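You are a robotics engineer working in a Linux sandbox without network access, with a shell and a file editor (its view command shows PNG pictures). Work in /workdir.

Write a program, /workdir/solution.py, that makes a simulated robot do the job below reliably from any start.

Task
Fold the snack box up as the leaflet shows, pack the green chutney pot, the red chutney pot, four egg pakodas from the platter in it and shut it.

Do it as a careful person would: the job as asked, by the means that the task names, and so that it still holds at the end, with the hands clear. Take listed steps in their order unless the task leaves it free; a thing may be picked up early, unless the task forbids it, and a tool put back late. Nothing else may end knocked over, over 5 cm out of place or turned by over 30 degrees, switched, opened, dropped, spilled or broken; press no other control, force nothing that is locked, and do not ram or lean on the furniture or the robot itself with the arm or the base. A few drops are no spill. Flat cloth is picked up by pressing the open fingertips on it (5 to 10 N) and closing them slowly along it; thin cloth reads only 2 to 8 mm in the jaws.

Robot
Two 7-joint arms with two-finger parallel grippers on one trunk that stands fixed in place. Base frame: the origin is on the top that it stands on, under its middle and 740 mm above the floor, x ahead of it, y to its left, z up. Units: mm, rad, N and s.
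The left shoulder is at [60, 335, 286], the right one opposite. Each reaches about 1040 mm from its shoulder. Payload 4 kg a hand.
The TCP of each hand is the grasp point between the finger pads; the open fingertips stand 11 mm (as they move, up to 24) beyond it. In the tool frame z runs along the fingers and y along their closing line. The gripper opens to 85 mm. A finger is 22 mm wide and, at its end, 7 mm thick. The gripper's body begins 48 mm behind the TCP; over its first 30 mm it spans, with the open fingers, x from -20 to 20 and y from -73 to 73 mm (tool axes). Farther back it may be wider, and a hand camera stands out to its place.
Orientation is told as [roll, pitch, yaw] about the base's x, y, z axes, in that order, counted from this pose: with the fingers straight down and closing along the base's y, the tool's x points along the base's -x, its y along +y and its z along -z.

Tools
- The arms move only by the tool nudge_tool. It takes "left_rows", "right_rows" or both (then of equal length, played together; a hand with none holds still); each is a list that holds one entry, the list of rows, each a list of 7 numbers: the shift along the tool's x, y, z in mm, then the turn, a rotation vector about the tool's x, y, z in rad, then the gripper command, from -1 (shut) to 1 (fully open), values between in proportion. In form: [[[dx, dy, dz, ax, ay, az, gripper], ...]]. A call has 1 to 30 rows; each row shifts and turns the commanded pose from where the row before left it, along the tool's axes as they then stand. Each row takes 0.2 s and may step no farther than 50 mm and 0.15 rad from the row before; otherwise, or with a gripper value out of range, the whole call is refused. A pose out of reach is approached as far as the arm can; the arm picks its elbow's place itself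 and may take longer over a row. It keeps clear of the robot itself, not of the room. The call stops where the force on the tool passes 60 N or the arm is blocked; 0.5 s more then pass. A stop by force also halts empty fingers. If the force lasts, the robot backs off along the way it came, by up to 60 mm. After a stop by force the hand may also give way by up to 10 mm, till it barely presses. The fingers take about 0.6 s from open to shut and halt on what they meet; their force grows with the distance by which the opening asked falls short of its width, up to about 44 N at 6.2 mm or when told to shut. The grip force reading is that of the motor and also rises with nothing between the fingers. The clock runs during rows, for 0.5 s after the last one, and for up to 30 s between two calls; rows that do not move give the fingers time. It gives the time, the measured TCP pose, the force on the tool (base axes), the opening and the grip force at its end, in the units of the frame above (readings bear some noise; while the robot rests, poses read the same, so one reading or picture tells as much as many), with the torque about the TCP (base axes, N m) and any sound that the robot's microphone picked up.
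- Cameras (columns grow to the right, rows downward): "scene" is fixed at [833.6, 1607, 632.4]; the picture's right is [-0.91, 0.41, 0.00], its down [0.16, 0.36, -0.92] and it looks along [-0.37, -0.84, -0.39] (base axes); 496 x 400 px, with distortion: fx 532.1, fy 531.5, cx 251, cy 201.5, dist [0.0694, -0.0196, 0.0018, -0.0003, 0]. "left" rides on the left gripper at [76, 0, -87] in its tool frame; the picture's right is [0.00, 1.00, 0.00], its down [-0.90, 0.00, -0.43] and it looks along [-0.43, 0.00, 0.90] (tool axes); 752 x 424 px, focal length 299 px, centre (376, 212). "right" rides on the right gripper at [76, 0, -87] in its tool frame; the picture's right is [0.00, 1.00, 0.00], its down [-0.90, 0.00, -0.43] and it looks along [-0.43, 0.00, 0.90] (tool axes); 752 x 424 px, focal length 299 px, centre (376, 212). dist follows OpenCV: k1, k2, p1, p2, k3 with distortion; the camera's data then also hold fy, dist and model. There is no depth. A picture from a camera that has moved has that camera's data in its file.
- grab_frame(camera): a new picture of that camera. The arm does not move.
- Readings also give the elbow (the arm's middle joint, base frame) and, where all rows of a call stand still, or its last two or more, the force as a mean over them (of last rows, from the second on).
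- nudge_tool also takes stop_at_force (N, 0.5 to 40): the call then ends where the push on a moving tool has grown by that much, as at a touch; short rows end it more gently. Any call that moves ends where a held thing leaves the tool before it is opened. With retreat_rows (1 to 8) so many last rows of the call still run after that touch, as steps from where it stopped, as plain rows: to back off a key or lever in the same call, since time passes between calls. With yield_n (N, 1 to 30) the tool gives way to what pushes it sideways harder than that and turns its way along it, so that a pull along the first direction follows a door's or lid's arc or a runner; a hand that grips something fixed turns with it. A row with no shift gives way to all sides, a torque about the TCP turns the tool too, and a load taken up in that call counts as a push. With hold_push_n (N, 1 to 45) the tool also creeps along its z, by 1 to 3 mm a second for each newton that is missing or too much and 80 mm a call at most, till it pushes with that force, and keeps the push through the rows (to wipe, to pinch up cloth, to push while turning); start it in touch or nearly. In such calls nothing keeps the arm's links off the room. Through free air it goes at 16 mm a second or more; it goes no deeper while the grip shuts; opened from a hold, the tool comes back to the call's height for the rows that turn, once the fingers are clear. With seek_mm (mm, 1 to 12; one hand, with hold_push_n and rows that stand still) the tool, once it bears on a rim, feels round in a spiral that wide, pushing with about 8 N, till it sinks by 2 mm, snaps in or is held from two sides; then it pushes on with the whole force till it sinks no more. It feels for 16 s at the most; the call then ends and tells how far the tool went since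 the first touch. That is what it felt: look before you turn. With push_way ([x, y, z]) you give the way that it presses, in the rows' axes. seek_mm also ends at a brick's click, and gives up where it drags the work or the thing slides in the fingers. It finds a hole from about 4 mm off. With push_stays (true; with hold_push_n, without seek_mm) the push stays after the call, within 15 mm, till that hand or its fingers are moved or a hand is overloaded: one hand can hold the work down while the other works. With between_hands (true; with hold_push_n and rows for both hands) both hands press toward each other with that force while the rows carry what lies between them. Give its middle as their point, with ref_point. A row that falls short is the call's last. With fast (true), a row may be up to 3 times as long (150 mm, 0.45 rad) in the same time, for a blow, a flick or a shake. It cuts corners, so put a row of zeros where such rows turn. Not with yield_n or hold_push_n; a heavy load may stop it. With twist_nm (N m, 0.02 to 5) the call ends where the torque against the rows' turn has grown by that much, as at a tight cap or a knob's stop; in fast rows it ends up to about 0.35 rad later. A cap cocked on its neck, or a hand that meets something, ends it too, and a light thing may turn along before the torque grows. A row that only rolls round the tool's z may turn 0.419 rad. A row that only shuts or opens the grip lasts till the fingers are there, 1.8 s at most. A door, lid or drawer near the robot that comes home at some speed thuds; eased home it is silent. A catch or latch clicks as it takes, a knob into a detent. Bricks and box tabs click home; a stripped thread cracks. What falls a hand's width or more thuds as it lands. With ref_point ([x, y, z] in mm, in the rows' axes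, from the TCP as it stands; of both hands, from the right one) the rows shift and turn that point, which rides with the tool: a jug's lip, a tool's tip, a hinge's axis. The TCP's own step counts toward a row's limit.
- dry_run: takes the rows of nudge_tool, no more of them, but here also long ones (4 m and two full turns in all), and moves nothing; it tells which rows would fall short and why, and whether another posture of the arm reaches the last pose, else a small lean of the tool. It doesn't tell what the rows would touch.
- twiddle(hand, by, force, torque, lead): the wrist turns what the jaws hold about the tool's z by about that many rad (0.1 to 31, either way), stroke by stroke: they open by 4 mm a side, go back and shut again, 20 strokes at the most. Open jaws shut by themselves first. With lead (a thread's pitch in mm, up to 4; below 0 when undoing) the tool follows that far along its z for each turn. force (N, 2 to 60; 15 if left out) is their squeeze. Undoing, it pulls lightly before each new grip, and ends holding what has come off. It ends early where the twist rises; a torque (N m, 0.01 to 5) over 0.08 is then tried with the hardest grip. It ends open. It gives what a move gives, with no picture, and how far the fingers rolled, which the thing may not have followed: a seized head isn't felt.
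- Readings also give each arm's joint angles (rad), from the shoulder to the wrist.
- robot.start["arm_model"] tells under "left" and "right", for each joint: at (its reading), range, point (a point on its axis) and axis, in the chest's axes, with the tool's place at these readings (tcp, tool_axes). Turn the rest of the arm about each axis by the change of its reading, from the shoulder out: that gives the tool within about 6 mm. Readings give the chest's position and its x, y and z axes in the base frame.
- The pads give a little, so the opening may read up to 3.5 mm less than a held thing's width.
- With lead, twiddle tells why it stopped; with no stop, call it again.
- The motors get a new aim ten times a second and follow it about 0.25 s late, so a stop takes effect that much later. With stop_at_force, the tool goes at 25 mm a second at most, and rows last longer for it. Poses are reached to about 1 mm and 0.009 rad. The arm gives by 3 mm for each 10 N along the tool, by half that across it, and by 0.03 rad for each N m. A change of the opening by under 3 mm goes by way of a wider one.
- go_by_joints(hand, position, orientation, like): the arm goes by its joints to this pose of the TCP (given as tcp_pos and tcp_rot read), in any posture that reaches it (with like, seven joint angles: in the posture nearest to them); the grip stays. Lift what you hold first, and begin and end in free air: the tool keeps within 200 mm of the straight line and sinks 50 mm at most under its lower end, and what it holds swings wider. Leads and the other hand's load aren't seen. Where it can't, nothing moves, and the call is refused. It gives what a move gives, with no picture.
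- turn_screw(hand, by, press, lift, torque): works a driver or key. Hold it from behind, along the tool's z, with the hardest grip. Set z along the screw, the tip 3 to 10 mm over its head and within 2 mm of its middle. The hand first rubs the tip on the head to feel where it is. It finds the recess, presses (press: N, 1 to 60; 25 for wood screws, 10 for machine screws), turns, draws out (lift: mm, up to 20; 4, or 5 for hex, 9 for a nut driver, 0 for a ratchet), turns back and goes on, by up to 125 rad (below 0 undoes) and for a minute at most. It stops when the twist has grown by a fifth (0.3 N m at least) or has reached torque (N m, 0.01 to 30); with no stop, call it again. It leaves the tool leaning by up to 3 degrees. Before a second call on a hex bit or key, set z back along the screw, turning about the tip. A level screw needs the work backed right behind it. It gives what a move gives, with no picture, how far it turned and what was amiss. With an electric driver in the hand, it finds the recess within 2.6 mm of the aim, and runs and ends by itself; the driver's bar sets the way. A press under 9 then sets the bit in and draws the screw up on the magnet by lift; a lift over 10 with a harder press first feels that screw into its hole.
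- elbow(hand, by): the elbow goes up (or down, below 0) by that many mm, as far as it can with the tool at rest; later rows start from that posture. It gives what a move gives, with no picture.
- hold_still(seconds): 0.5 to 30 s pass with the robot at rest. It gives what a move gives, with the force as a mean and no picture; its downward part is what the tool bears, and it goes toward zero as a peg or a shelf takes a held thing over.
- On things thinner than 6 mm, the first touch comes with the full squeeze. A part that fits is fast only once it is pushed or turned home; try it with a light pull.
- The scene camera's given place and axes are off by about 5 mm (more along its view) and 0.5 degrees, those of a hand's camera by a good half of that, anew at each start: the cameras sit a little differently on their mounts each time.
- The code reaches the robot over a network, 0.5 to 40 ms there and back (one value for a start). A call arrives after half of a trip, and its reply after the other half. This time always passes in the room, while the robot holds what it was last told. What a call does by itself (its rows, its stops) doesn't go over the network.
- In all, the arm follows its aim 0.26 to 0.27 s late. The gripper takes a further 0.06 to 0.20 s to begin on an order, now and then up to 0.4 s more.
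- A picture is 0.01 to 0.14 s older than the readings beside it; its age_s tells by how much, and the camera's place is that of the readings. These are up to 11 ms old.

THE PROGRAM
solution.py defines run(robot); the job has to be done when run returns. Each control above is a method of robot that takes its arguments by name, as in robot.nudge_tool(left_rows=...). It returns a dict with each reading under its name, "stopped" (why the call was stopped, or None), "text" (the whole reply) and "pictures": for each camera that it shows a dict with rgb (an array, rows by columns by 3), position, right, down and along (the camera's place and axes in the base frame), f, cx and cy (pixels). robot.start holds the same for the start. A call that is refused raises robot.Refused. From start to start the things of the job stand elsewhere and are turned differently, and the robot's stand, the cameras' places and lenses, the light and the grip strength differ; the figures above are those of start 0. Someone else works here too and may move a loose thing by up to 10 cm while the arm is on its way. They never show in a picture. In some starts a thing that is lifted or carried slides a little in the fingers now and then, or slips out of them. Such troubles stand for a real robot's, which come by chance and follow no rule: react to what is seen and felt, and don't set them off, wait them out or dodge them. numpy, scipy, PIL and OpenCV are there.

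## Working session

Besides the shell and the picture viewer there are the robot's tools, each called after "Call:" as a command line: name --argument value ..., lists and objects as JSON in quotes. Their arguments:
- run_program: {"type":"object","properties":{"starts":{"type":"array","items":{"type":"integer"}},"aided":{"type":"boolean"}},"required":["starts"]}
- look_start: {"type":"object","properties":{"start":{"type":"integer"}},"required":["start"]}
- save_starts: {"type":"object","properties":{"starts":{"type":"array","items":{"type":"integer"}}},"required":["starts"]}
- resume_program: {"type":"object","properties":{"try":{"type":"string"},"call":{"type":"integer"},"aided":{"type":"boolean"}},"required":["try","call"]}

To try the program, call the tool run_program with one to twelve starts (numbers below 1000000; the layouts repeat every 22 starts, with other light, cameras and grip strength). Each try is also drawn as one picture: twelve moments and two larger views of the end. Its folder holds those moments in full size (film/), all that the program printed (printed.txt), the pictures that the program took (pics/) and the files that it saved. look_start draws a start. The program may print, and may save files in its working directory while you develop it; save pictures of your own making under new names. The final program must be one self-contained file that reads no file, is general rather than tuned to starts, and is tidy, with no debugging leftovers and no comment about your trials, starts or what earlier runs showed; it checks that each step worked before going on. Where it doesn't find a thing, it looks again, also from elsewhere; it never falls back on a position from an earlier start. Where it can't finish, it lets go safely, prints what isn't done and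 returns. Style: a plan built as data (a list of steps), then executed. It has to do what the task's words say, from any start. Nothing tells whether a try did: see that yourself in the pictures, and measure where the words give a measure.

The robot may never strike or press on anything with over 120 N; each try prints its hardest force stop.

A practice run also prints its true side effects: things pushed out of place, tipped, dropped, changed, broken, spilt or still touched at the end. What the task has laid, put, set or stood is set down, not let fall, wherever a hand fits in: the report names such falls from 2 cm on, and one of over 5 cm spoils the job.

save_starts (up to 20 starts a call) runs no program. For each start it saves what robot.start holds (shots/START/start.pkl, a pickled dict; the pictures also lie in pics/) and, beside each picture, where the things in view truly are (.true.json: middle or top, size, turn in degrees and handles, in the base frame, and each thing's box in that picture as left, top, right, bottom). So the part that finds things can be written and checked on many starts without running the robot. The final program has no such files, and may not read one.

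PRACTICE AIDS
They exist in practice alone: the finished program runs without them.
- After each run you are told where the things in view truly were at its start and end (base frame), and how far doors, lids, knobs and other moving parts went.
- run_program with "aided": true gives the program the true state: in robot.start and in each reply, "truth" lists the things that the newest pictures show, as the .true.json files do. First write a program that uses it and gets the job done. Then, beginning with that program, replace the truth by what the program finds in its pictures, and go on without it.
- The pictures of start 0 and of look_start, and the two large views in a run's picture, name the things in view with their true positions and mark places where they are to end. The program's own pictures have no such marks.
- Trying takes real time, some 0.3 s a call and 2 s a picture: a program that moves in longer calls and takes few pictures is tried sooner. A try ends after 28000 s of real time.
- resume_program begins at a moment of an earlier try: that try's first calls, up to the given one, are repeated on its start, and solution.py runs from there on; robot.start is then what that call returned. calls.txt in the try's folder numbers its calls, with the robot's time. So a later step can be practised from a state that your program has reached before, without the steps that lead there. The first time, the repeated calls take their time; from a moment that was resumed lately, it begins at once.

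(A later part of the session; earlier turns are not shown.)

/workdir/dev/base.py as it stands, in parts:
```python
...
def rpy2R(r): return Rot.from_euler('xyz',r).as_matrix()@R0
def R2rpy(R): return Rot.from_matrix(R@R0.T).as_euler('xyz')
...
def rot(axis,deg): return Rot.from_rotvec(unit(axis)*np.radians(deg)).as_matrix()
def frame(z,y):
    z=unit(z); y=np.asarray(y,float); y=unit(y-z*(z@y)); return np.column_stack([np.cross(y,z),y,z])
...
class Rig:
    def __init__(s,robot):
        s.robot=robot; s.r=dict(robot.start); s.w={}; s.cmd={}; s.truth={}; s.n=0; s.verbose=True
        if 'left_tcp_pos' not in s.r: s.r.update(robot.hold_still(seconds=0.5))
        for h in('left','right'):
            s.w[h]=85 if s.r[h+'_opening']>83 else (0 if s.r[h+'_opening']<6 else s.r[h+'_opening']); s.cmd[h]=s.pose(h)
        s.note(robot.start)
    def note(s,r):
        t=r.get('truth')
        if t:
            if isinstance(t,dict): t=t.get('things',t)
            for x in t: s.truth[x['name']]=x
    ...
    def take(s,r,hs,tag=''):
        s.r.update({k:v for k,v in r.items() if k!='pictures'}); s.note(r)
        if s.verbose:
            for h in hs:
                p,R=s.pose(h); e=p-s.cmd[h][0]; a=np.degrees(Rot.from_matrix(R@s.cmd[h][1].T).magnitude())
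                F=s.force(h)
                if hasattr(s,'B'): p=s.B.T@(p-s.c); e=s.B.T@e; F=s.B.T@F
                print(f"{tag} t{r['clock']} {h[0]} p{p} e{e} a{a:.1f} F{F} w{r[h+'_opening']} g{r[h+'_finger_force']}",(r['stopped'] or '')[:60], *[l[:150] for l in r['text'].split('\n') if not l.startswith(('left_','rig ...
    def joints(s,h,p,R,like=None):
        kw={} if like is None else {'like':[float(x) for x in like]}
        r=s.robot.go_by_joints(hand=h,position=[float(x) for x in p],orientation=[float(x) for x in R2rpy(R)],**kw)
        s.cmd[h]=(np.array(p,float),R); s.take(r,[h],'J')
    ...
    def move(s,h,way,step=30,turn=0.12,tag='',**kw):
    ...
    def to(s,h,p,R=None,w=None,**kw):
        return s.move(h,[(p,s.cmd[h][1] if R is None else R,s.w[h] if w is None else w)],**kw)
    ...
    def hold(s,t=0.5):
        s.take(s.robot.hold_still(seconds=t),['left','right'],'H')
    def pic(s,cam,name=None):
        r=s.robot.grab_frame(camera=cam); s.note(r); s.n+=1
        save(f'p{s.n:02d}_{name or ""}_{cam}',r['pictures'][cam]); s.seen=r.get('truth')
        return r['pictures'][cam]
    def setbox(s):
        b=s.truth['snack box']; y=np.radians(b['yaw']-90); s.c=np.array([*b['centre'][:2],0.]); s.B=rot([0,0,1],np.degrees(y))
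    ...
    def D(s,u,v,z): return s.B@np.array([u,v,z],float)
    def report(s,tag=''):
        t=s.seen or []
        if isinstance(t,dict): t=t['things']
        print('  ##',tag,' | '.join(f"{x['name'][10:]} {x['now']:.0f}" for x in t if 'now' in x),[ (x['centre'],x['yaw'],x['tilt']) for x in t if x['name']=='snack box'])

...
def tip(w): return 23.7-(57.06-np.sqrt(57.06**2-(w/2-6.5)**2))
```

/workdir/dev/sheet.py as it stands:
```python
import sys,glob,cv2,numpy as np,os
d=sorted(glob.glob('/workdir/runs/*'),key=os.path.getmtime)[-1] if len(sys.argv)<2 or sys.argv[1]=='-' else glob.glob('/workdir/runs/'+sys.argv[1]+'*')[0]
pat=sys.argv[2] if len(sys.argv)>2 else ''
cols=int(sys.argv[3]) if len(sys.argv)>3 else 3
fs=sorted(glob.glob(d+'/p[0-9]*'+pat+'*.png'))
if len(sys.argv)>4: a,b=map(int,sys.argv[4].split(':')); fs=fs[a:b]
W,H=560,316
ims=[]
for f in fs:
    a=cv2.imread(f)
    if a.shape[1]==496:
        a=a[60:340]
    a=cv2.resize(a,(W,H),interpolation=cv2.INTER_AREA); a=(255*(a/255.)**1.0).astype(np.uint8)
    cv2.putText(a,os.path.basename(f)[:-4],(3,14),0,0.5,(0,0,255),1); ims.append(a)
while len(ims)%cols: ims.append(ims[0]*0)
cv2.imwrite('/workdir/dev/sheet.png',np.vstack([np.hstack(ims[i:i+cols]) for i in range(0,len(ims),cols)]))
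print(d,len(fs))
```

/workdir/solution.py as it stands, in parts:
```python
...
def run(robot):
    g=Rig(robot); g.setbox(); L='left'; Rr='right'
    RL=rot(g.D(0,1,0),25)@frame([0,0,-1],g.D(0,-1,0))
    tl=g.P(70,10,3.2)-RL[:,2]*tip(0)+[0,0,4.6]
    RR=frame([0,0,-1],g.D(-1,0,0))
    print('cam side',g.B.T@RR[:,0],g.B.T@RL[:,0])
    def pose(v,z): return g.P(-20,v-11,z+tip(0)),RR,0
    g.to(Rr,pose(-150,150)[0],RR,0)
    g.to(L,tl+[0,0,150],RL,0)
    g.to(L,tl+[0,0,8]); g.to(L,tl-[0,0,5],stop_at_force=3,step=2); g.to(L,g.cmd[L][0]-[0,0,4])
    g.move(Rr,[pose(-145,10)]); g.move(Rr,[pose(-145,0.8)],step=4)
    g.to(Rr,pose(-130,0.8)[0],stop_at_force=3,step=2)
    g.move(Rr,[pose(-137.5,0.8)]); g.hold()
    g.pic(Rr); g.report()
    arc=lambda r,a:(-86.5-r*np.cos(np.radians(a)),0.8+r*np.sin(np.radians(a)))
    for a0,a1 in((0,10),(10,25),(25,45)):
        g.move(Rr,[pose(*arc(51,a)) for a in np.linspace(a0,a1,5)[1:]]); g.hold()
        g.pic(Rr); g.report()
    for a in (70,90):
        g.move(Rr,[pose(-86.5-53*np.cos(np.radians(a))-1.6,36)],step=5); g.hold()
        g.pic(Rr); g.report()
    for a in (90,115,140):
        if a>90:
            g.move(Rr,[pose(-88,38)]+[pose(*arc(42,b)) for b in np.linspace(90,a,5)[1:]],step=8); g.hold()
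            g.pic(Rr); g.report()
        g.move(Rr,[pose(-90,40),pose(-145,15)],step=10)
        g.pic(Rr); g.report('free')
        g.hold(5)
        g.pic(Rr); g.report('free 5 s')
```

View /workdir/dev/sheet.png

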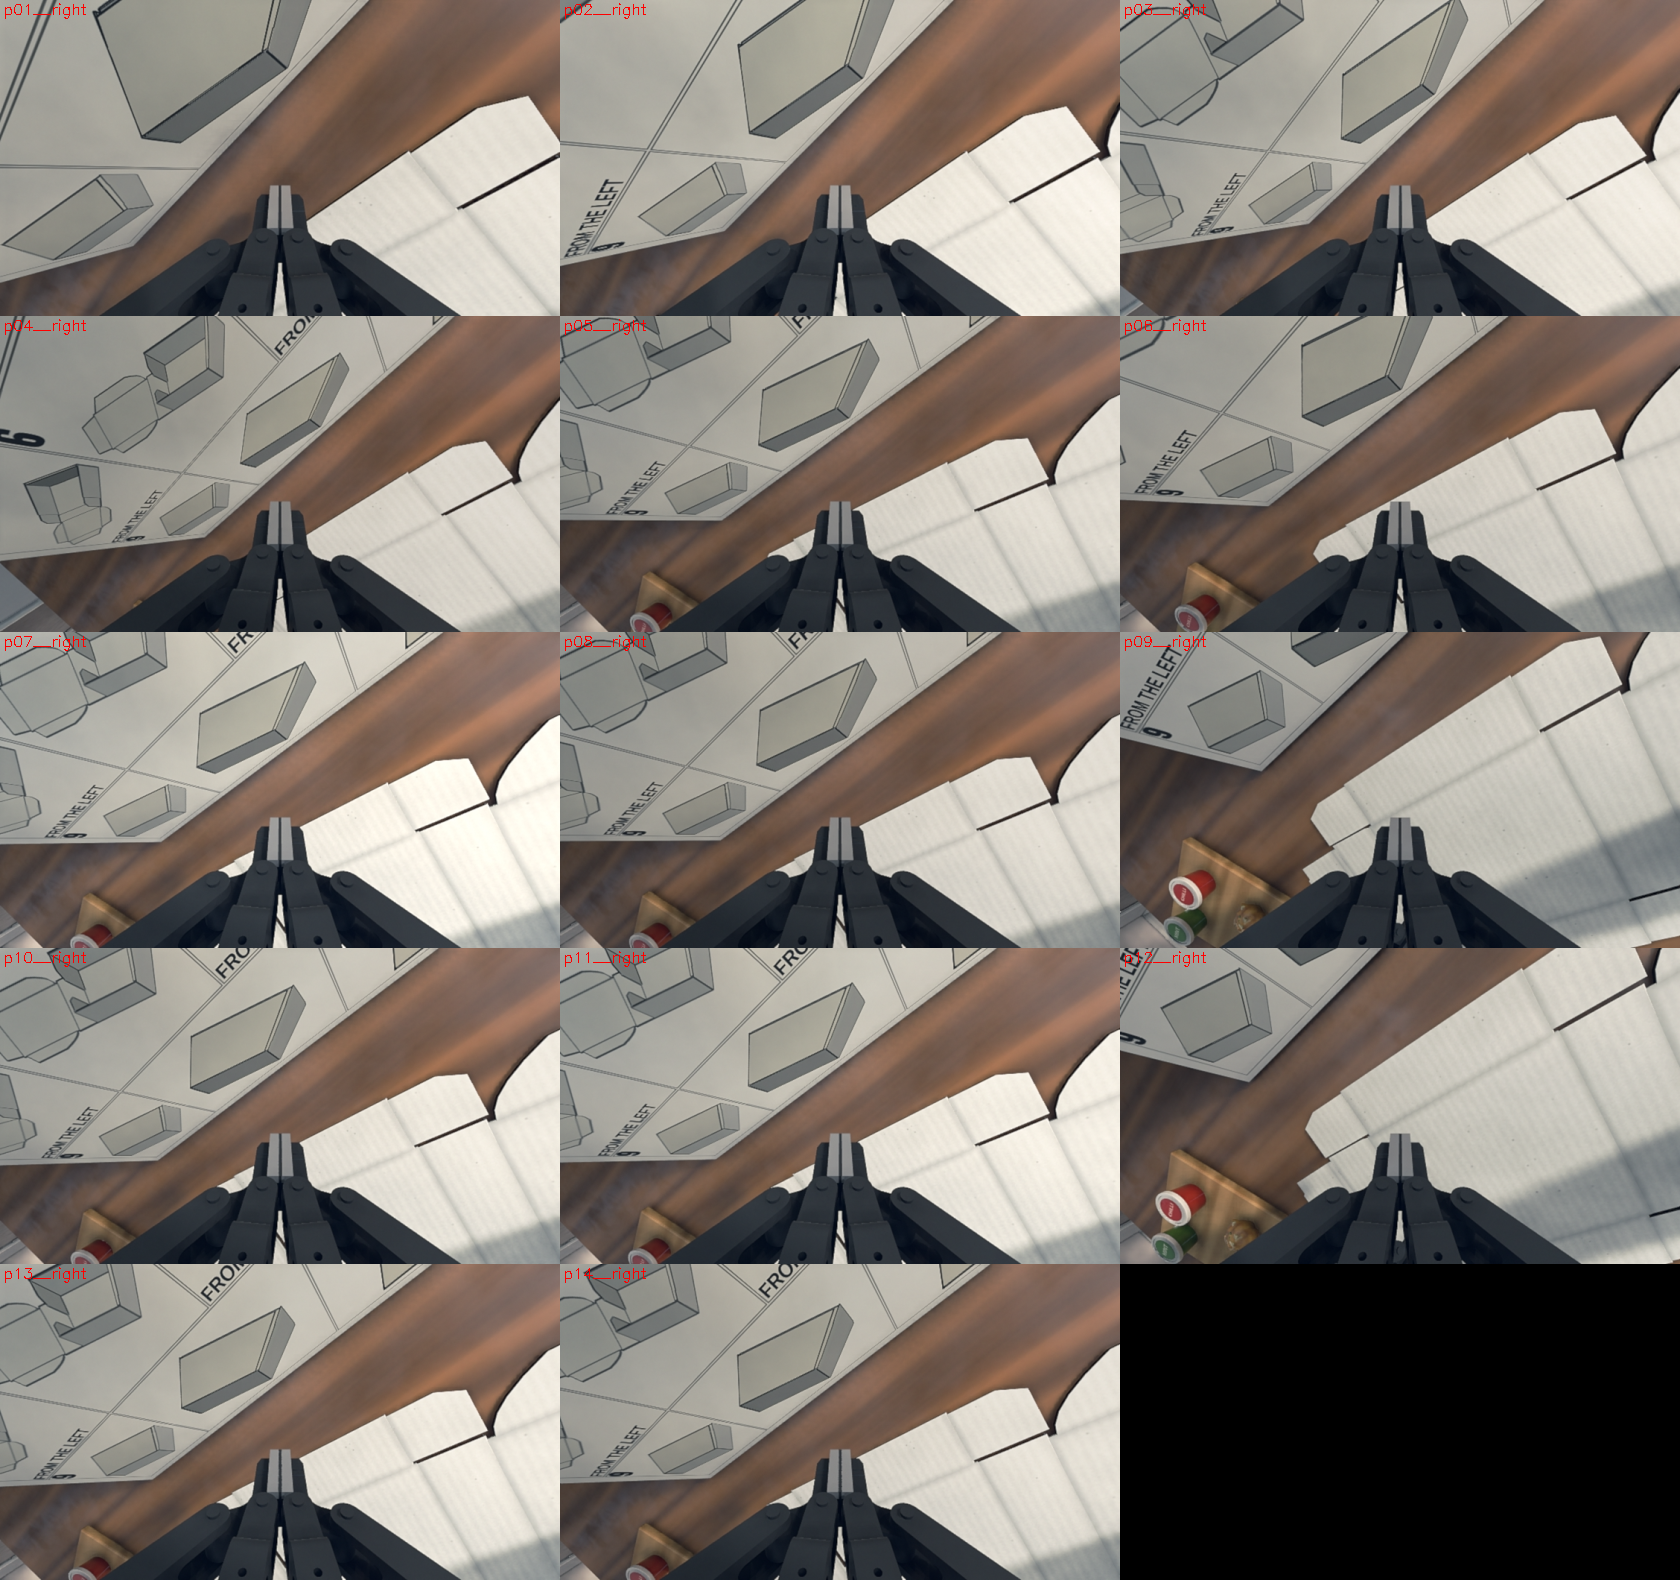

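```bash
cd /workdir; grep -h "blocked\|out of reach" runs/007_start4/printed.txt | cut -c90-400 | head -4; cat > dev/kin.py <<'E'
import numpy as np
from scipy.spatial.transform import Rotation as Rot
def skew(a): return np.array([[0,-a[2],a[1]],[a[2],0,-a[0]],[-a[1],a[0],0]])
class Chain:
    def __init__(s,start,hand):
        m=start['arm_model'][hand]; c=np.array(start['chest position'],float)
        s.at=np.array(m['at']); s.lim=np.array(m['range']); s.pt=np.array(m['point'])+c
        s.ax=np.array(m['axis']); s.ax/=np.linalg.norm(s.ax,axis=1)[:,None]
        s.tcp=np.array(m['tcp'])+c; s.R=Rot.from_matrix(np.array(m['tool_axes']).T).as_matrix()
        s.K=[skew(a) for a in s.ax]; s.K2=[k@k for k in s.K]
    def fk(s,q):
        R=np.eye(3); t=np.zeros(3); P=[]; A=[]
        for i in range(7):
            P.append(R@s.pt[i]+t); A.append(R@s.ax[i]); d=q[i]-s.at[i]
            Q=np.eye(3)+np.sin(d)*s.K[i]+(1-np.cos(d))*s.K2[i]
            t=t+R@(s.pt[i]-Q@s.pt[i]); R=R@Q
        return R@s.tcp+t,R@s.R,np.array(P),np.array(A)
    def ik(s,p,R,q0,n=40):
        q=np.array(q0,float)
        for _ in range(n):
            t,Q,P,A=s.fk(q)
            e=np.r_[(p-t)/300,Rot.from_matrix(R@Q.T).as_rotvec()]
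            J=np.vstack([np.cross(A,t-P).T/300,A.T])
            Ji=J.T@np.linalg.inv(J@J.T+1e-4*np.eye(6))
            g=np.zeros(7); g[2]=-q[2]
            dq=Ji@e+0.7*(np.eye(7)-Ji@J)@g
            q+=dq*min(1,0.6/max(1e-9,np.abs(dq).max()))
            if np.abs(dq).max()<2e-3: break
        q=(q+np.pi)%(2*np.pi)-np.pi
        return q,np.abs(e).max()<0.01, np.minimum(q-s.lim[:,0],s.lim[:,1]-q)
    def solve(s,p,R):
        w=p-309.5*R[:,2]-s.pt[1]; az=np.arctan2(w[1],w[0])
        t,_,P,_=s.fk([0,0.3,0,1.6,0,1.2,0]); 
        q0=np.array([az*s.ax[0][2],0.3,0,1.6,0,1.2,0]); 
        _,Q,_,A=s.fk(q0); q0[6]=Rot.from_matrix(R@Q.T).as_rotvec()@A[6]
        return s.ik(p,R,q0)
E
cd dev; python3 - <<'E'
from base import *; from kin import *
np.set_printoptions(precision=2)
d=pickle.load(open('../shots/4/start.pkl','rb'))
for h in('left','right'):
    c=Chain(d,h); p,R,P,A=c.fk(np.zeros(7)); print(h,p,R,P,A,sep='\n')
    p,R,P,A=c.fk([0,0.3,0,1.6,0,1.2,0]); print(p,R2rpy(R))
    for yaw in(0,1.5,3.1,-1.5): print(c.solve(np.array([400,0,30]),rpy2R([0,0,yaw])))
E
```

```text
right hand out of reach, approached as far as the arm can: row 18 (row 18: joint 6, 7 at its end (1 is at the shoulder); short by 6.0 mm and 0.122 rad [5]
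 out of reach, approached as far as the arm can: row 5 (row 5: joint 4 at its end (1 is at the shoulder); short by 29.0 mm and 0.0 rad) [14]
w 5 (right hand): the arm was blocked (upper ar the right upper arm leant on something, up to 70 N hardest press of base, trunk or arm so far: 70 N stops so far: 1 [23]
 row 3 (right hand): the arm was blocked (upper ar right hand out of reach, approached as far as the arm can: row 3 (row 3: joint 6, 7 at its end (1 is at the shoulder); short by 4.0 mm and 0.052 rad) the right upper arm leant on something, up to 85 N hardest press of base, trunk or arm so far: 83 N stops so f
left
[  59.92  328.67 1330.7 ]
[[-1.  0. -0.]
 [-0. -1. -0.]
 [-0. -0.  1.]]
[[  60.    330.    157.7 ]
 [  59.96  335.38  286.  ]
 [  60.04  341.73  496.47]
 [  59.97  335.37  706.81]
 [  60.03  329.04  915.27]
 [  59.98  328.82 1021.2 ]
 [  59.92  328.68 1188.7 ]]
[[ 0.  0. -1.]
 [ 0.  1.  0.]
 [ 0. -0.  1.]
 [ 0.  1. -0.]
 [-0.  0.  1.]
 [-0.  1. -0.]
 [-0. -0.  1.]]
[494.76 328.67 277.14] [-0.    0.04 -3.14]
(array([ 0.77,  0.75,  0.  ,  1.76, -0.  ,  0.63,  2.38]), np.True_, array([2.29, 1.45, 3.05, 0.78, 3.05, 1.41, 0.68]))
(array([ 0.77,  0.75,  0.  ,  1.76, -0.  ,  0.63,  0.88]), np.True_, array([2.29, 1.45, 3.05, 0.78, 3.05, 1.41, 2.18]))
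(array([ 0.77,  0.75,  0.  ,  1.76, -0.  ,  0.63, -0.72]), np.True_, array([2.29, 1.45, 3.05, 0.78, 3.05, 1.41, 2.33]))
(array([ 0.77,  0.75,  0.  ,  1.76, -0.  ,  0.63, -2.41]), np.True_, array([2.29, 1.45, 3.05, 0.78, 3.05, 1.41, 0.65]))
right
[  59.92 -328.64 1330.71]
[[-1. -0.  0.]
 [ 0. -1. -0.]
 [ 0. -0.  1.]]
[[  60.   -330.    157.7 ]
 [  60.01 -335.32  286.  ]
 [  60.01 -341.76  496.4 ]
 [  59.95 -335.38  706.82]
 [  59.96 -329.05  915.27]
 [  59.96 -328.85 1021.21]
 [  59.96 -328.66 1188.71]]
[[ 0.  0.  1.]
 [ 0.  1.  0.]
 [ 0. -0. -1.]
 [ 0.  1. -0.]
 [-0.  0. -1.]
 [ 0.  1.  0.]
 [-0.  0. -1.]]
[ 494.72 -328.69  277.16] [0.   0.04 3.14]
(array([ 0.77,  0.75,  0.  ,  1.76, -0.  ,  0.63,  2.38]), np.True_, array([2.28, 1.45, 3.05, 0.78, 3.05, 1.41, 0.68]))
(array([ 0.77,  0.75,  0.  ,  1.76, -0.  ,  0.63, -2.41]), np.True_, array([2.28, 1.45, 3.05, 0.78, 3.05, 1.41, 0.65]))
(array([ 0.77,  0.75,  0.  ,  1.76, -0.  ,  0.63, -0.81]), np.True_, array([2.28, 1.45, 3.05, 0.78, 3.05, 1.41, 2.25]))
(array([ 0.77,  0.75,  0.  ,  1.76, -0.  ,  0.63,  0.88]), np.True_, array([2.28, 1.45, 3.05, 0.78, 3.05, 1.41, 2.18]))
```

```bash
cd /workdir; python3 - <<'E'
s=open('dev/base.py').read()
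s=s.replace("        s.note(robot.start)\n","""        s.note(robot.start)
        from kin import Chain
        st=robot.start if 'arm_model' in robot.start else pickle.load(open('/workdir/shots/0/start.pkl','rb'))
        s.ch={h:Chain(st,h) for h in('left','right')}
""")
s=s.replace("""        kw={} if like is None else""","""        if like is None:
            like,ok,m=s.ch[h].solve(np.array(p,float),R); print('   like',like.round(2).tolist(),ok,m.min().round(2))
        kw={} if like is None else""")
s=s.replace("""    def joints(s""","""        if any(k in r['text'] for k in('out of reach','blocked','leant')): print(r['text']); raise SystemExit
    def joints(s""")
open('dev/base.py','w').write(s)
s=open('solution.py').read()
a=s.index("    RL=rot"); b=s.index("    g.to(L,tl+[0,0,8])")
s=s[:a]+"""    RL=frame([0,0,-1],g.D(1,0,0))
    tl=g.P(70,20,3.2+tip(0))
    RR=frame([0,0,-1],g.D(1,0,0))
    print('cam side',g.B.T@RR[:,0],g.B.T@RL[:,0])
    RL=frame([0,0,-1],g.D(0.7,-0.7,0))
    RR=rot([0,0,1],180)@RR if (g.B.T@RR[:,0])[1]<0 else RR
    def pose(v,z): return g.P(-40,v-11,z+tip(0)),RR,0
    g.joints(Rr,pose(-130,290)[0],RR); g.to(Rr,pose(-150,100)[0],RR,0)
    g.joints(L,tl+[0,0,250],RL); g.w[L]=0
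"""+s[b:]
s=s.replace("g.move(Rr,[pose(*arc(51,a)) for a in np.linspace(a0,a1,5)[1:]]); g.hold()","g.move(Rr,[pose(*arc(51,a)) for a in np.linspace(a0,a1,5)[1:]]+[pose(*arc(51,a1))]*3)")
s=s.replace("        g.hold(5)\n        g.pic(Rr); g.report('free 5 s')","    g.hold(10)\n    g.pic(Rr); g.report('free 10 s')")
open('solution.py','w').write(s)
E
cat solution.py | head -20
```

```text
import sys,os
sys.path.insert(0,'/workdir/dev')
from base import *
def run(robot):
    g=Rig(robot); g.setbox(); L='left'; Rr='right'
    RL=frame([0,0,-1],g.D(1,0,0))
    tl=g.P(70,20,3.2+tip(0))
    RR=frame([0,0,-1],g.D(1,0,0))
    print('cam side',g.B.T@RR[:,0],g.B.T@RL[:,0])
    RL=frame([0,0,-1],g.D(0.7,-0.7,0))
    RR=rot([0,0,1],180)@RR if (g.B.T@RR[:,0])[1]<0 else RR
    def pose(v,z): return g.P(-40,v-11,z+tip(0)),RR,0
    g.joints(Rr,pose(-130,290)[0],RR); g.to(Rr,pose(-150,100)[0],RR,0)
    g.joints(L,tl+[0,0,250],RL); g.w[L]=0
    g.to(L,tl+[0,0,8]); g.to(L,tl-[0,0,5],stop_at_force=3,step=2); g.to(L,g.cmd[L][0]-[0,0,4])
    g.move(Rr,[pose(-145,10)]); g.move(Rr,[pose(-145,0.8)],step=4)
    g.to(Rr,pose(-130,0.8)[0],stop_at_force=3,step=2)
    g.move(Rr,[pose(-137.5,0.8)]); g.hold()
    g.pic(Rr); g.report()
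    arc=lambda r,a:(-86.5-r*np.cos(np.radians(a)),0.8+r*np.sin(np.radians(a)))
```

Call:
run_program --starts '[4]' --aided true

```text
start 4: the program ran to its end; ended at 68 s after 38 calls; force stops 0; side effects: wj box is still touched; picture: runs/008_start4/film.png
truly, at the start (base frame, mm): snack box middle [162.0, -58.0, 2.0], turned 170.0 degrees; green chutney pot middle [326.0, 332.0, 26.0], turned -70.0 degrees; snack box inside top [161.0, -60.0, 3.0], turned 170.0 degrees; red chutney pot middle [353.0, 259.0, 26.0], turned -70.0 degrees; egg pakoda middle [274.0, 230.0, 25.0], turned -40.0 degrees; egg pakoda middle [176.0, 278.0, 25.0], turned 110.0 degrees; egg pakoda middle [202.0, 204.0, 25.0], turned 180.0 degrees; egg pakoda middle [247.0, 304.0, 25.0], turned -110.0 degrees; snack box leaflet middle [448.0, -194.0, 133.0], turned -100.0 degrees; snack box left front ear middle [293.0, 38.0, 2.0], turned to -0.0 degrees (shut 90.0, open 0.0); snack box left side middle [273.0, -77.0, 2.0], turned to 0.0 degrees (shut 90.0, open 0.0); snack box front wall middle [182.0, 59.0, 2.0], turned to -0.0 degrees (shut 90.0, open 0.0); snack box wall top middle [187.0, 88.0, 2.0], turned to -0.0 degrees (shut 90.0, open 0.0); snack box inner wall middle [192.0, 117.0, 2.0], turned to -0.0 degrees (shut 90.0, open 0.0); snack box left back ear middle [253.0, -193.0, 2.0], turned to 0.0 degrees (shut 90.0, open 0.0); platter middle [266.0, 269.0, 6.0], turned -70.0 degrees
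truly, at the end (base frame, mm): snack box middle [160.0, -58.0, 2.0], turned 170.0 degrees; green chutney pot middle [326.0, 332.0, 26.0], turned -70.0 degrees; snack box inside top [160.0, -59.0, 3.0], turned 170.0 degrees; red chutney pot middle [353.0, 259.0, 26.0], turned -70.0 degrees; egg pakoda middle [274.0, 230.0, 25.0], turned -40.0 degrees; egg pakoda middle [176.0, 278.0, 25.0], turned 110.0 degrees; egg pakoda middle [202.0, 204.0, 25.0], turned 180.0 degrees; egg pakoda middle [247.0, 304.0, 25.0], turned -110.0 degrees; snack box front wall middle [181.0, 59.0, 2.0], turned to 0.0 degrees (shut 90.0, open 0.0); snack box left side middle [272.0, -77.0, 2.0], turned to 0.0 degrees (shut 90.0, open 0.0); snack box wall top middle [186.0, 88.0, 2.0], turned to -0.0 degrees (shut 90.0, open 0.0); snack box left back ear middle [251.0, -193.0, 2.0], turned to -0.0 degrees (shut 90.0, open 0.0); snack box right front ear middle [69.0, 78.0, 2.0], turned to 0.0 degrees (shut 90.0, open 0.0); snack box inner wall middle [191.0, 117.0, 2.0], turned to -0.0 degrees (shut 90.0, open 0.0); snack box right side middle [49.0, -38.0, 2.0], turned to 0.0 degrees (shut 90.0, open 0.0); snack box left front ear middle [292.0, 38.0, 2.0], turned to 0.0 degrees (shut 90.0, open 0.0)
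truly, parts that move: snack box left front ear turns from 90 (shut) to 0 (open) degrees: -0 at the start, -0 to -0 on the way, 0 at the end; snack box left side turns from 90 (shut) to 0 (open) degrees: 0 at the start, 0 to 0 on the way, 0 at the end; snack box front wall turns from 90 (shut) to 0 (open) degrees: -0 at the start, -0 to -0 on the way, 0 at the end; snack box wall top turns from 90 (shut) to 0 (open) degrees: -0 at the start, -0 to -0 on the way, -0 at the end; snack box inner wall turns from 90 (shut) to 0 (open) degrees: -0 at the start, -0 to -0 on the way, -0 at the end; snack box left back ear turns from 90 (shut) to 0 (open) degrees: 0 at the start, 0 to 0 on the way, -0 at the end; snack box back wall turns from 90 (shut) to 0 (open) degrees: -0 at the start, -0 to -0 on the way, 0 at the end; snack box left lid wing turns from 90 (shut) to 0 (open) degrees: 0 at the start, 0 to 0 on the way, 0 at the end
| right side 0 | left front ear 0 [([160.0, -58.0, 2.0], 170.0, 0)]
 t40.3 r p[-40.5 -99.5  59.6] e[-0.5 -0.4  0.3] a0.3 F[-1.1  0.8  0.1] w0.1 g18.4  [69]
H t41.3 l p[69.7 20.4 27. ] e[-0.3  0.4  4. ] a0.1 F[ 0.4 -0.1  1.1] w0.1 g13.4  [71]
H t41.3 r p[-40.4 -99.5  59.5] e[-0.4 -0.4  0.2] a0.3 F[0.6 1.1 0.1] w0.1 g18.4  [71]
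  ##  front wall 0 | left side 0 | wall top -0 | left back ear -0 | right front ear 0 | inner wall -0 | right side 0 | back wall -0 [([160.0, -58.0, 2.0], 170.0, 0)]
 t43.5 r p[ -40.5 -157.5   37.9] e[-0.5 -1.5 -0.4] a0.2 F[ 0.3 -0.1 -0.7] w0.1 g18.5  [76]
  ## free front wall 0 | left side 0 | wall top -0 | left back ear -0 | right front ear 0 | inner wall -0 | right side 0 | left front ear 0 [([160.0, -58.0, 2.0], 170.0, 0)]
 t46.5 r p[-40.4 -80.7  62.4] e[-0.4 -1.   0.2] a0.3 F[-0.2 -0.7  0. ] w0.1 g18.8  [83]
H t47.5 l p[69.7 20.3 27. ] e[-0.3  0.3  4. ] a0.1 F[0.7 0.  1. ] w0.1 g12.9  [85]
H t47.5 r p[-40.4 -80.8  62.4] e[-0.4 -1.1  0.2] a0.3 F[-0.3  0.4  0.2] w0.1 g18.1  [85]
  ##  front wall 0 | left side 0 | wall top -0 | left back ear -0 | right front ear 0 | inner wall -0 | right side 0 | back wall -0 [([160.0, -58.0, 2.0], 170.0, 0)]
 t50.1 r p[ -41.1 -157.4   38.1] e[-1.1 -1.4 -0.2] a0.3 F[-0.7 -0.7  0.8] w0.1 g18.5  [93]
  ## free front wall 0 | left side 0 | wall top -0 | left back ear -0 | right front ear 0 | inner wall -0 | right side 0 | left front ear 0 [([160.0, -58.0, 2.0], 170.0, 0)]
 t53.9 r p[-40.6 -67.2  52.1] e[-0.6 -1.8  1. ] a0.3 F[-0.5 -0.9  0.3] w0.1 g18.5  [104]
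H t54.9 l p[69.6 20.3 27. ] e[-0.4  0.3  4. ] a0.1 F[-0.4 -0.1  1.5] w0.1 g13.3  [106]
H t54.9 r p[-40.5 -67.4  52.3] e[-0.5 -2.   1.2] a0.3 F[0.5 0.1 0. ] w0.1 g18.6  [106]
  ##  front wall 0 | left side 0 | wall top -0 | left back ear -0 | right front ear 0 | inner wall -0 | back wall 0 | right side 0 [([160.0, -58.0, 2.0], 170.0, 0)]
 t57.6 r p[ -40.8 -157.7   38.5] e[-0.8 -1.7  0.2] a0.3 F[0.6 0.  0. ] w0.1 g18.0  [113]
  ## free front wall 0 | left side 0 | wall top -0 | left back ear -0 | right front ear 0 | inner wall -0 | right side 0 | left front ear 0 [([160.0, -58.0, 2.0], 170.0, 0)]
H t68.2 l p[69.6 20.3 27. ] e[-0.4  0.3  4. ] a0.1 F[-0.8  0.2 -0.2] w0.1 g12.8  [136]
H t68.2 r p[ -40.9 -157.5   38.6] e[-0.9 -1.5  0.3] a0.3 F[ 0.2 -0.3  0.1] w0.1 g18.9  [136]
  ## free 10 s front wall 0 | left side 0 | wall top -0 | left back ear -0 | right front ear 0 | inner wall -0 | right side 0 | left front ear 0 [([160.0, -58.0, 2.0], 170.0, 0)]
```

```bash
cd /workdir; python3 dev/sheet.py - '' 3 0:3; cat $(ls -d runs/* | tail -1)/printed.txt | cut -c1-130| head -26
```

```text
/workdir/runs/008_start4 3
cam side [0. 1. 0.] [0. 1. 0.]
   like [0.72, 0.02, 0.0, 1.82, -0.0, 1.3, 2.24] True 0.71
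J t1.8 r p[ -40.1 -140.8  313.6] e[-0.1  0.2  0.3] a0.2 F[-0.4 -0.7 -0.6] w85.3 g0.0  [2]
 t3.8 r p[ -40.6 -159.4  122.8] e[-0.6  1.6 -0.5] a0.3 F[-0.6  0.3  0.2] w0.1 g18.5  [4]
   like [1.27, 0.09, -0.0, 1.87, 0.0, 1.18, 2.83] True 0.23
J t20.1 l p[ 69.9  20.3 276.2] e[-0.1  0.3 -0.3] a0.1 F[ 0.2 -0.2  0.2] w85.2 g0.1  [23]
 t22.4 l p[69.3 21.5 34. ] e[-0.7  1.5 -0.5] a0.2 F[0.2 1.6 0.1] w0.1 g17.3  [28]
 t24.2 l p[69.7 20.3 27. ] e[-0.3  0.3  0. ] a0.1 F[-0.  -0.9  0. ] w0.1 g12.9 stopped in row 6 (left hand): the force on the tool
 t24.9 l p[69.7 20.3 26.8] e[-0.3  0.3  3.8] a0.1 F[ 1.5  1.1 10.6] w0.1 g12.7  [32]
 t26.3 r p[ -39.7 -153.4   33.8] e[0.3 2.6 0.5] a0.3 F[-0.9 -0.2  0.1] w0.1 g18.6  [35]
 t27.4 r p[ -39.7 -153.3   24.3] e[0.3 2.7 0.2] a0.3 F[-0.1  0.3 -0.8] w0.1 g19.1  [38]
 t28.9 r p[ -40.3 -149.9   24.2] e[-0.3  0.   0.1] a0.3 F[-0.5 -0.1  0.5] w0.1 g18.5 stopped in row 4 (right hand): the force on t
 t29.6 r p[ -41.2 -148.6   24.2] e[-1.2 -0.1  0.1] a0.3 F[ 0.7 -0.6  0.7] w0.1 g18.3  [43]
H t30.6 l p[69.7 20.4 27. ] e[-0.3  0.4  4. ] a0.1 F[-0.1  0.4  1.1] w0.1 g13.2  [45]
H t30.6 r p[ -41.1 -148.8   24.3] e[-1.1 -0.3  0.2] a0.3 F[ 0.6 -0.7  0.5] w0.1 g18.4  [45]
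  ##  front wall 0 | left side 0 | wall top -0 | left back ear 0 | right front ear 0 | inner wall -0 | right side 0 | left front e
 t32.6 r p[ -41.1 -147.8   32.9] e[-1.1 -0.1 -0.1] a0.3 F[-0.4 -0.5  0. ] w0.1 g17.9  [49]
  ##  front wall 0 | left side 0 | wall top -0 | left back ear 0 | right front ear 0 | inner wall -0 | right side 0 | left front e
 t34.6 r p[ -41.  -144.    45.5] e[-1.  -0.3 -0.2] a0.3 F[ 0.5 -1.1 -0.1] w0.1 g18.6  [54]
  ##  front wall 0 | left side 0 | wall top -0 | left back ear 0 | right front ear 0 | inner wall -0 | right side 0 | left front e
 t36.5 r p[ -41.  -134.2   59.8] e[-1.  -0.6 -0.4] a0.3 F[-0.7 -0.5  0.2] w0.1 g18.6  [59]
  ##  front wall 0 | left side 0 | wall top -0 | left back ear 0 | right front ear 0 | inner wall -0 | right side 0 | left front e
 t37.9 r p[ -41.3 -117.5   58.7] e[-1.3 -0.2 -0.6] a0.3 F[0.  0.5 0.1] w0.1 g18.7  [63]
H t38.9 l p[69.7 20.4 27. ] e[-0.3  0.4  4. ] a0.1 F[-0.4  0.2  1.4] w0.1 g13.3  [65]
H t38.9 r p[ -41.2 -117.3   58.7] e[-1.2 -0.1 -0.6] a0.3 F[ 0.1 -0.2 -0.2] w0.1 g18.5  [65]
  ##  front wall 0 | left side 0 | wall top -0 | left back ear -0 | right front ear 0 | inner wall -0 | right side 0 | left front 
```

View /workdir/dev/sheet.png

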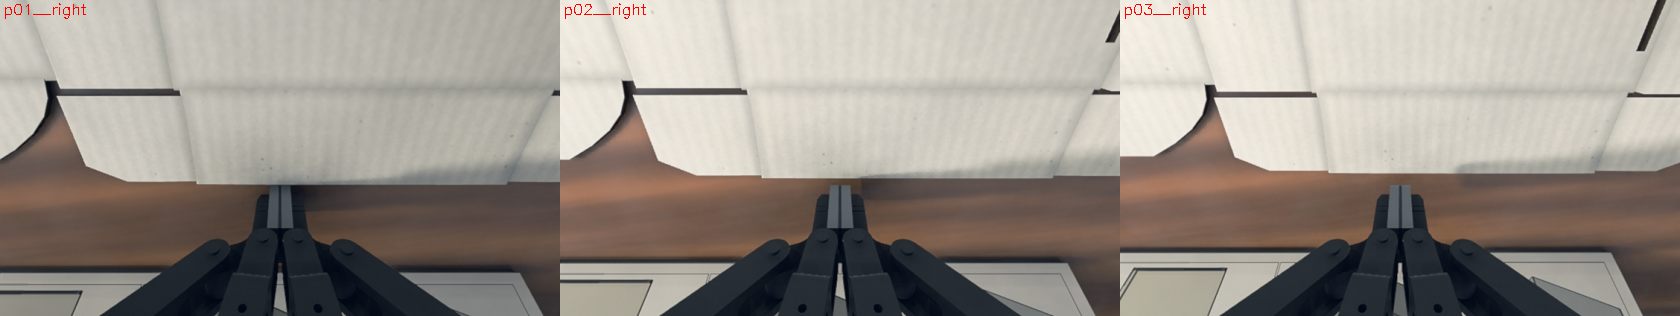

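```bash
cd /workdir; cat > solution.py <<'E'
import sys,os
sys.path.insert(0,'/workdir/dev')
from base import *
def run(robot):
    g=Rig(robot); g.truth['snack box']={'centre':[162,-58,2],'yaw':170}; g.setbox(); L='left'; Rr='right'
    RR=frame([0,0,-1],g.D(1,0,0))
    def pose(v,z): return g.P(-40,v-11,z+tip(0)),RR,0
    g.take(robot.nudge_tool(left_rows=[[[0,0,0,0,0,0,-1]]*8],hold_push_n=15,push_stays=True),[L])
    g.move(Rr,[pose(-147,10)]); g.move(Rr,[pose(-147,0.8)],step=4)
    g.to(Rr,pose(-130,0.8)[0],stop_at_force=3,step=2)
    g.move(Rr,[pose(-137.5,0.8)]); g.hold()
    arc=lambda r,a:(-86.5-r*np.cos(np.radians(a)),0.8+r*np.sin(np.radians(a)))
    for a0,a1 in((0,10),(10,25),(25,45)):
        g.move(Rr,[pose(*arc(51,a)) for a in np.linspace(a0,a1,5)[1:]]+[pose(*arc(51,a1))]*3)
        g.pic(Rr); g.report()
    if g.truth['snack box left side']['now']<10: return
    for a in (70,90):
        g.move(Rr,[pose(-86.5-53*np.cos(np.radians(a))-1.6,36)],step=5); g.hold(2)
        g.pic(Rr); g.report()
    for a in (90,115,140):
        if a>90:
            g.move(Rr,[pose(-88,38)]+[pose(*arc(42,b)) for b in np.linspace(90,a,5)[1:]],step=8); g.hold(2)
            g.pic(Rr); g.report()
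        g.move(Rr,[pose(-90,40),pose(-145,15)],step=10)
        g.pic(Rr); g.report('free')
    g.hold(10)
    g.pic(Rr); g.report('free 10 s')
E
```

```text
(no output)
```

Call:
resume_program --try "008_start4" --call 5 --aided true

```text
start 4: the program ran to its end; ended at 38 s after 12 calls; force stops 0; side effects: wj box is still touched; picture: runs/009_start4/film.png
truly, at the start (base frame, mm): snack box middle [162.0, -58.0, 2.0], turned 170.0 degrees; green chutney pot middle [326.0, 332.0, 26.0], turned -70.0 degrees; snack box inside top [161.0, -60.0, 3.0], turned 170.0 degrees; red chutney pot middle [353.0, 259.0, 26.0], turned -70.0 degrees; egg pakoda middle [274.0, 230.0, 25.0], turned -40.0 degrees; egg pakoda middle [176.0, 278.0, 25.0], turned 110.0 degrees; egg pakoda middle [202.0, 204.0, 25.0], turned 180.0 degrees; egg pakoda middle [247.0, 304.0, 25.0], turned -110.0 degrees; snack box leaflet middle [448.0, -194.0, 133.0], turned -100.0 degrees; snack box left front ear middle [293.0, 38.0, 2.0], turned to -0.0 degrees (shut 90.0, open 0.0); snack box left side middle [273.0, -77.0, 2.0], turned to 0.0 degrees (shut 90.0, open 0.0); snack box front wall middle [182.0, 59.0, 2.0], turned to -0.0 degrees (shut 90.0, open 0.0); snack box wall top middle [187.0, 88.0, 2.0], turned to -0.0 degrees (shut 90.0, open 0.0); snack box inner wall middle [192.0, 117.0, 2.0], turned to -0.0 degrees (shut 90.0, open 0.0); snack box left back ear middle [253.0, -193.0, 2.0], turned to 0.0 degrees (shut 90.0, open 0.0); platter middle [266.0, 269.0, 6.0], turned -70.0 degrees
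truly, at the end (base frame, mm): snack box middle [161.0, -58.0, 2.0], turned 170.0 degrees; green chutney pot middle [326.0, 332.0, 26.0], turned -70.0 degrees; snack box inside top [161.0, -60.0, 3.0], turned 170.0 degrees; red chutney pot middle [353.0, 259.0, 26.0], turned -70.0 degrees; egg pakoda middle [274.0, 230.0, 25.0], turned -40.0 degrees; egg pakoda middle [176.0, 278.0, 25.0], turned 110.0 degrees; egg pakoda middle [202.0, 204.0, 25.0], turned 180.0 degrees; egg pakoda middle [247.0, 304.0, 25.0], turned -110.0 degrees; snack box front wall middle [182.0, 58.0, 2.0], turned to 0.0 degrees (shut 90.0, open 0.0); snack box left side middle [273.0, -78.0, 2.0], turned to 0.9 degrees (shut 90.0, open 0.0); snack box wall top middle [188.0, 88.0, 2.0], turned to -0.0 degrees (shut 90.0, open 0.0); snack box left back ear middle [252.0, -194.0, 2.0], turned to -0.0 degrees (shut 90.0, open 0.0); snack box right front ear middle [71.0, 77.0, 2.0], turned to 0.0 degrees (shut 90.0, open 0.0); snack box inner wall middle [193.0, 117.0, 2.0], turned to -0.0 degrees (shut 90.0, open 0.0); snack box right side middle [50.0, -38.0, 2.0], turned to 0.0 degrees (shut 90.0, open 0.0); snack box left front ear middle [293.0, 37.0, 2.0], turned to 0.0 degrees (shut 90.0, open 0.0)
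truly, parts that move: snack box left front ear turns from 90 (shut) to 0 (open) degrees: -0 at the start, -0 to -0 on the way, 0 at the end; snack box left side turns from 90 (shut) to 0 (open) degrees: 0 at the start, 0 to 0.9 on the way, 0.9 at the end; snack box front wall turns from 90 (shut) to 0 (open) degrees: -0 at the start, -0 to -0 on the way, 0 at the end; snack box wall top turns from 90 (shut) to 0 (open) degrees: -0 at the start, -0 to -0 on the way, -0 at the end; snack box inner wall turns from 90 (shut) to 0 (open) degrees: -0 at the start, -0 to -0 on the way, -0 at the end; snack box left back ear turns from 90 (shut) to 0 (open) degrees: 0 at the start, 0 to 0 on the way, -0 at the end; snack box back wall turns from 90 (shut) to 0 (open) degrees: -0 at the start, -0 to -0 on the way, -0 at the end; snack box left lid wing turns from 90 (shut) to 0 (open) degrees: 0 at the start, 0 to 0 on the way, 0 at the end
 t26.4 l p[69.5 20.2 26.7] e[ 0.   0.  -0.3] a0.2 F[ 1.8  1.6 13.2] w0.1 g13.0  [34]
 t27.6 r p[ -41.5 -158.2   32.9] e[-1.5 -0.2 -0.4] a0.3 F[0.7 0.8 0.3] w0.0 g18.2  [37]
 t28.7 r p[ -40.  -157.8   24.1] e[ 0.   0.2 -0. ] a0.2 F[-0.1 -0.8  0.3] w0.0 g18.2  [40]
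 t30.6 r p[ -39.5 -149.9   24.2] e[0.5 0.  0.1] a0.2 F[-0.3 -0.4 -0.5] w0.0 g18.9 stopped in row 7 (right hand): the force on the tool changed [44]
 t31.4 r p[ -39.6 -149.8   24.1] e[ 0.4 -1.3 -0. ] a0.3 F[ 0.3 -2.8  0.1] w0.0 g12.9  [46]
H t32.4 l p[69.3 20.2 26.7] e[-0.1  0.1 -0.3] a0.2 F[ 2.6  1.2 14.9] w0.1 g13.5  [49]
H t32.4 r p[ -39.7 -149.8   24.1] e[ 0.3 -1.3 -0. ] a0.3 F[ 0.1 -2.2  0.1] w0.0 g12.8  [49]
 t34.3 r p[ -40.1 -148.1   32.4] e[-0.1 -0.4 -0.6] a0.2 F[-1.   0.2 -1. ] w0.0 g18.6  [53]
  ##  front wall 0 | left side 1 | wall top -0 | left back ear -0 | right front ear 0 | inner wall -0 | right side 0 | left front ear 0 [([161.0, -58.0, 2.0], 170.0, 0)]
 t36.3 r p[ -39.9 -144.5   45.1] e[ 0.1 -0.8 -0.6] a0.2 F[-0.1 -0.1  0.7] w0.0 g19.2  [58]
  ##  front wall 0 | left side 1 | wall top -0 | left back ear -0 | right front ear 0 | inner wall -0 | right side 0 | left front ear 0 [([161.0, -58.0, 2.0], 170.0, 0)]
 t38.3 r p[ -40.5 -134.2   60.1] e[-0.5 -0.6 -0.1] a0.2 F[-0.1  0.1 -0.2] w0.0 g18.2  [63]
  ##  front wall 0 | left side 1 | wall top -0 | left back ear -0 | right front ear 0 | inner wall -0 | right side 0 | left front ear 0 [([161.0, -58.0, 2.0], 170.0, 0)]
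```

```bash
cd /workdir; cat > dev/log.sh <<'E'
d=$(ls -dt /workdir/runs/* | head -1); cut -c1-${1:-130} $d/printed.txt | head -${2:-200}
E
python3 dev/sheet.py - '' 3 ; sh dev/log.sh 130 24
```

```text
/workdir/runs/009_start4 3
 t26.4 l p[69.5 20.2 26.7] e[ 0.   0.  -0.3] a0.2 F[ 1.8  1.6 13.2] w0.1 g13.0  [34]
 t27.6 r p[ -41.5 -158.2   32.9] e[-1.5 -0.2 -0.4] a0.3 F[0.7 0.8 0.3] w0.0 g18.2  [37]
 t28.7 r p[ -40.  -157.8   24.1] e[ 0.   0.2 -0. ] a0.2 F[-0.1 -0.8  0.3] w0.0 g18.2  [40]
 t30.6 r p[ -39.5 -149.9   24.2] e[0.5 0.  0.1] a0.2 F[-0.3 -0.4 -0.5] w0.0 g18.9 stopped in row 7 (right hand): the force on the 
 t31.4 r p[ -39.6 -149.8   24.1] e[ 0.4 -1.3 -0. ] a0.3 F[ 0.3 -2.8  0.1] w0.0 g12.9  [46]
H t32.4 l p[69.3 20.2 26.7] e[-0.1  0.1 -0.3] a0.2 F[ 2.6  1.2 14.9] w0.1 g13.5  [49]
H t32.4 r p[ -39.7 -149.8   24.1] e[ 0.3 -1.3 -0. ] a0.3 F[ 0.1 -2.2  0.1] w0.0 g12.8  [49]
 t34.3 r p[ -40.1 -148.1   32.4] e[-0.1 -0.4 -0.6] a0.2 F[-1.   0.2 -1. ] w0.0 g18.6  [53]
  ##  front wall 0 | left side 1 | wall top -0 | left back ear -0 | right front ear 0 | inner wall -0 | right side 0 | left front 
 t36.3 r p[ -39.9 -144.5   45.1] e[ 0.1 -0.8 -0.6] a0.2 F[-0.1 -0.1  0.7] w0.0 g19.2  [58]
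  ##  front wall 0 | left side 1 | wall top -0 | left back ear -0 | right front ear 0 | inner wall -0 | right side 0 | left front 
 t38.3 r p[ -40.5 -134.2   60.1] e[-0.5 -0.6 -0.1] a0.2 F[-0.1  0.1 -0.2] w0.0 g18.2  [63]
  ##  front wall 0 | left side 1 | wall top -0 | left back ear -0 | right front ear 0 | inner wall -0 | right side 0 | left front 
```

View /workdir/dev/sheet.png

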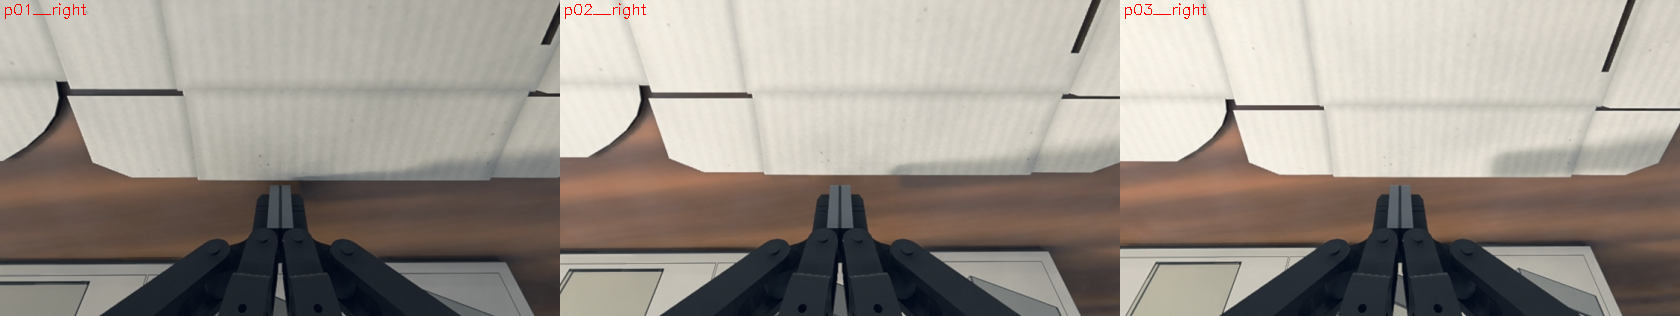

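```bash
cd /workdir; python3 - <<'E'
s=open('solution.py').read()
s=s.replace("g.P(-40,v-11","g.P(65,v-11").replace("hold_push_n=15","hold_push_n=25").replace("[0,0,0,0,0,0,-1]]*8","[0,0,0,0,0,0,-1]]*10")
s=s.replace("pose(-137.5,0.8)]); g.hold()","pose(-135.5,0.3)]); g.hold()").replace("-147,0.8","-147,0.3").replace("-130,0.8","-130,0.3").replace("0.8+r*","0.3+r*")
s=s.replace("arc(51,","arc(49,").replace("(0,10),(10,25)","(0,3),(3,10),(10,25)")
s=s.replace("g.move(Rr,[pose(-147,10)])","g.move(Rr,[pose(-147,30),pose(-147,10)])")
open('solution.py','w').write(s)
E
```

```text
(no output)
```

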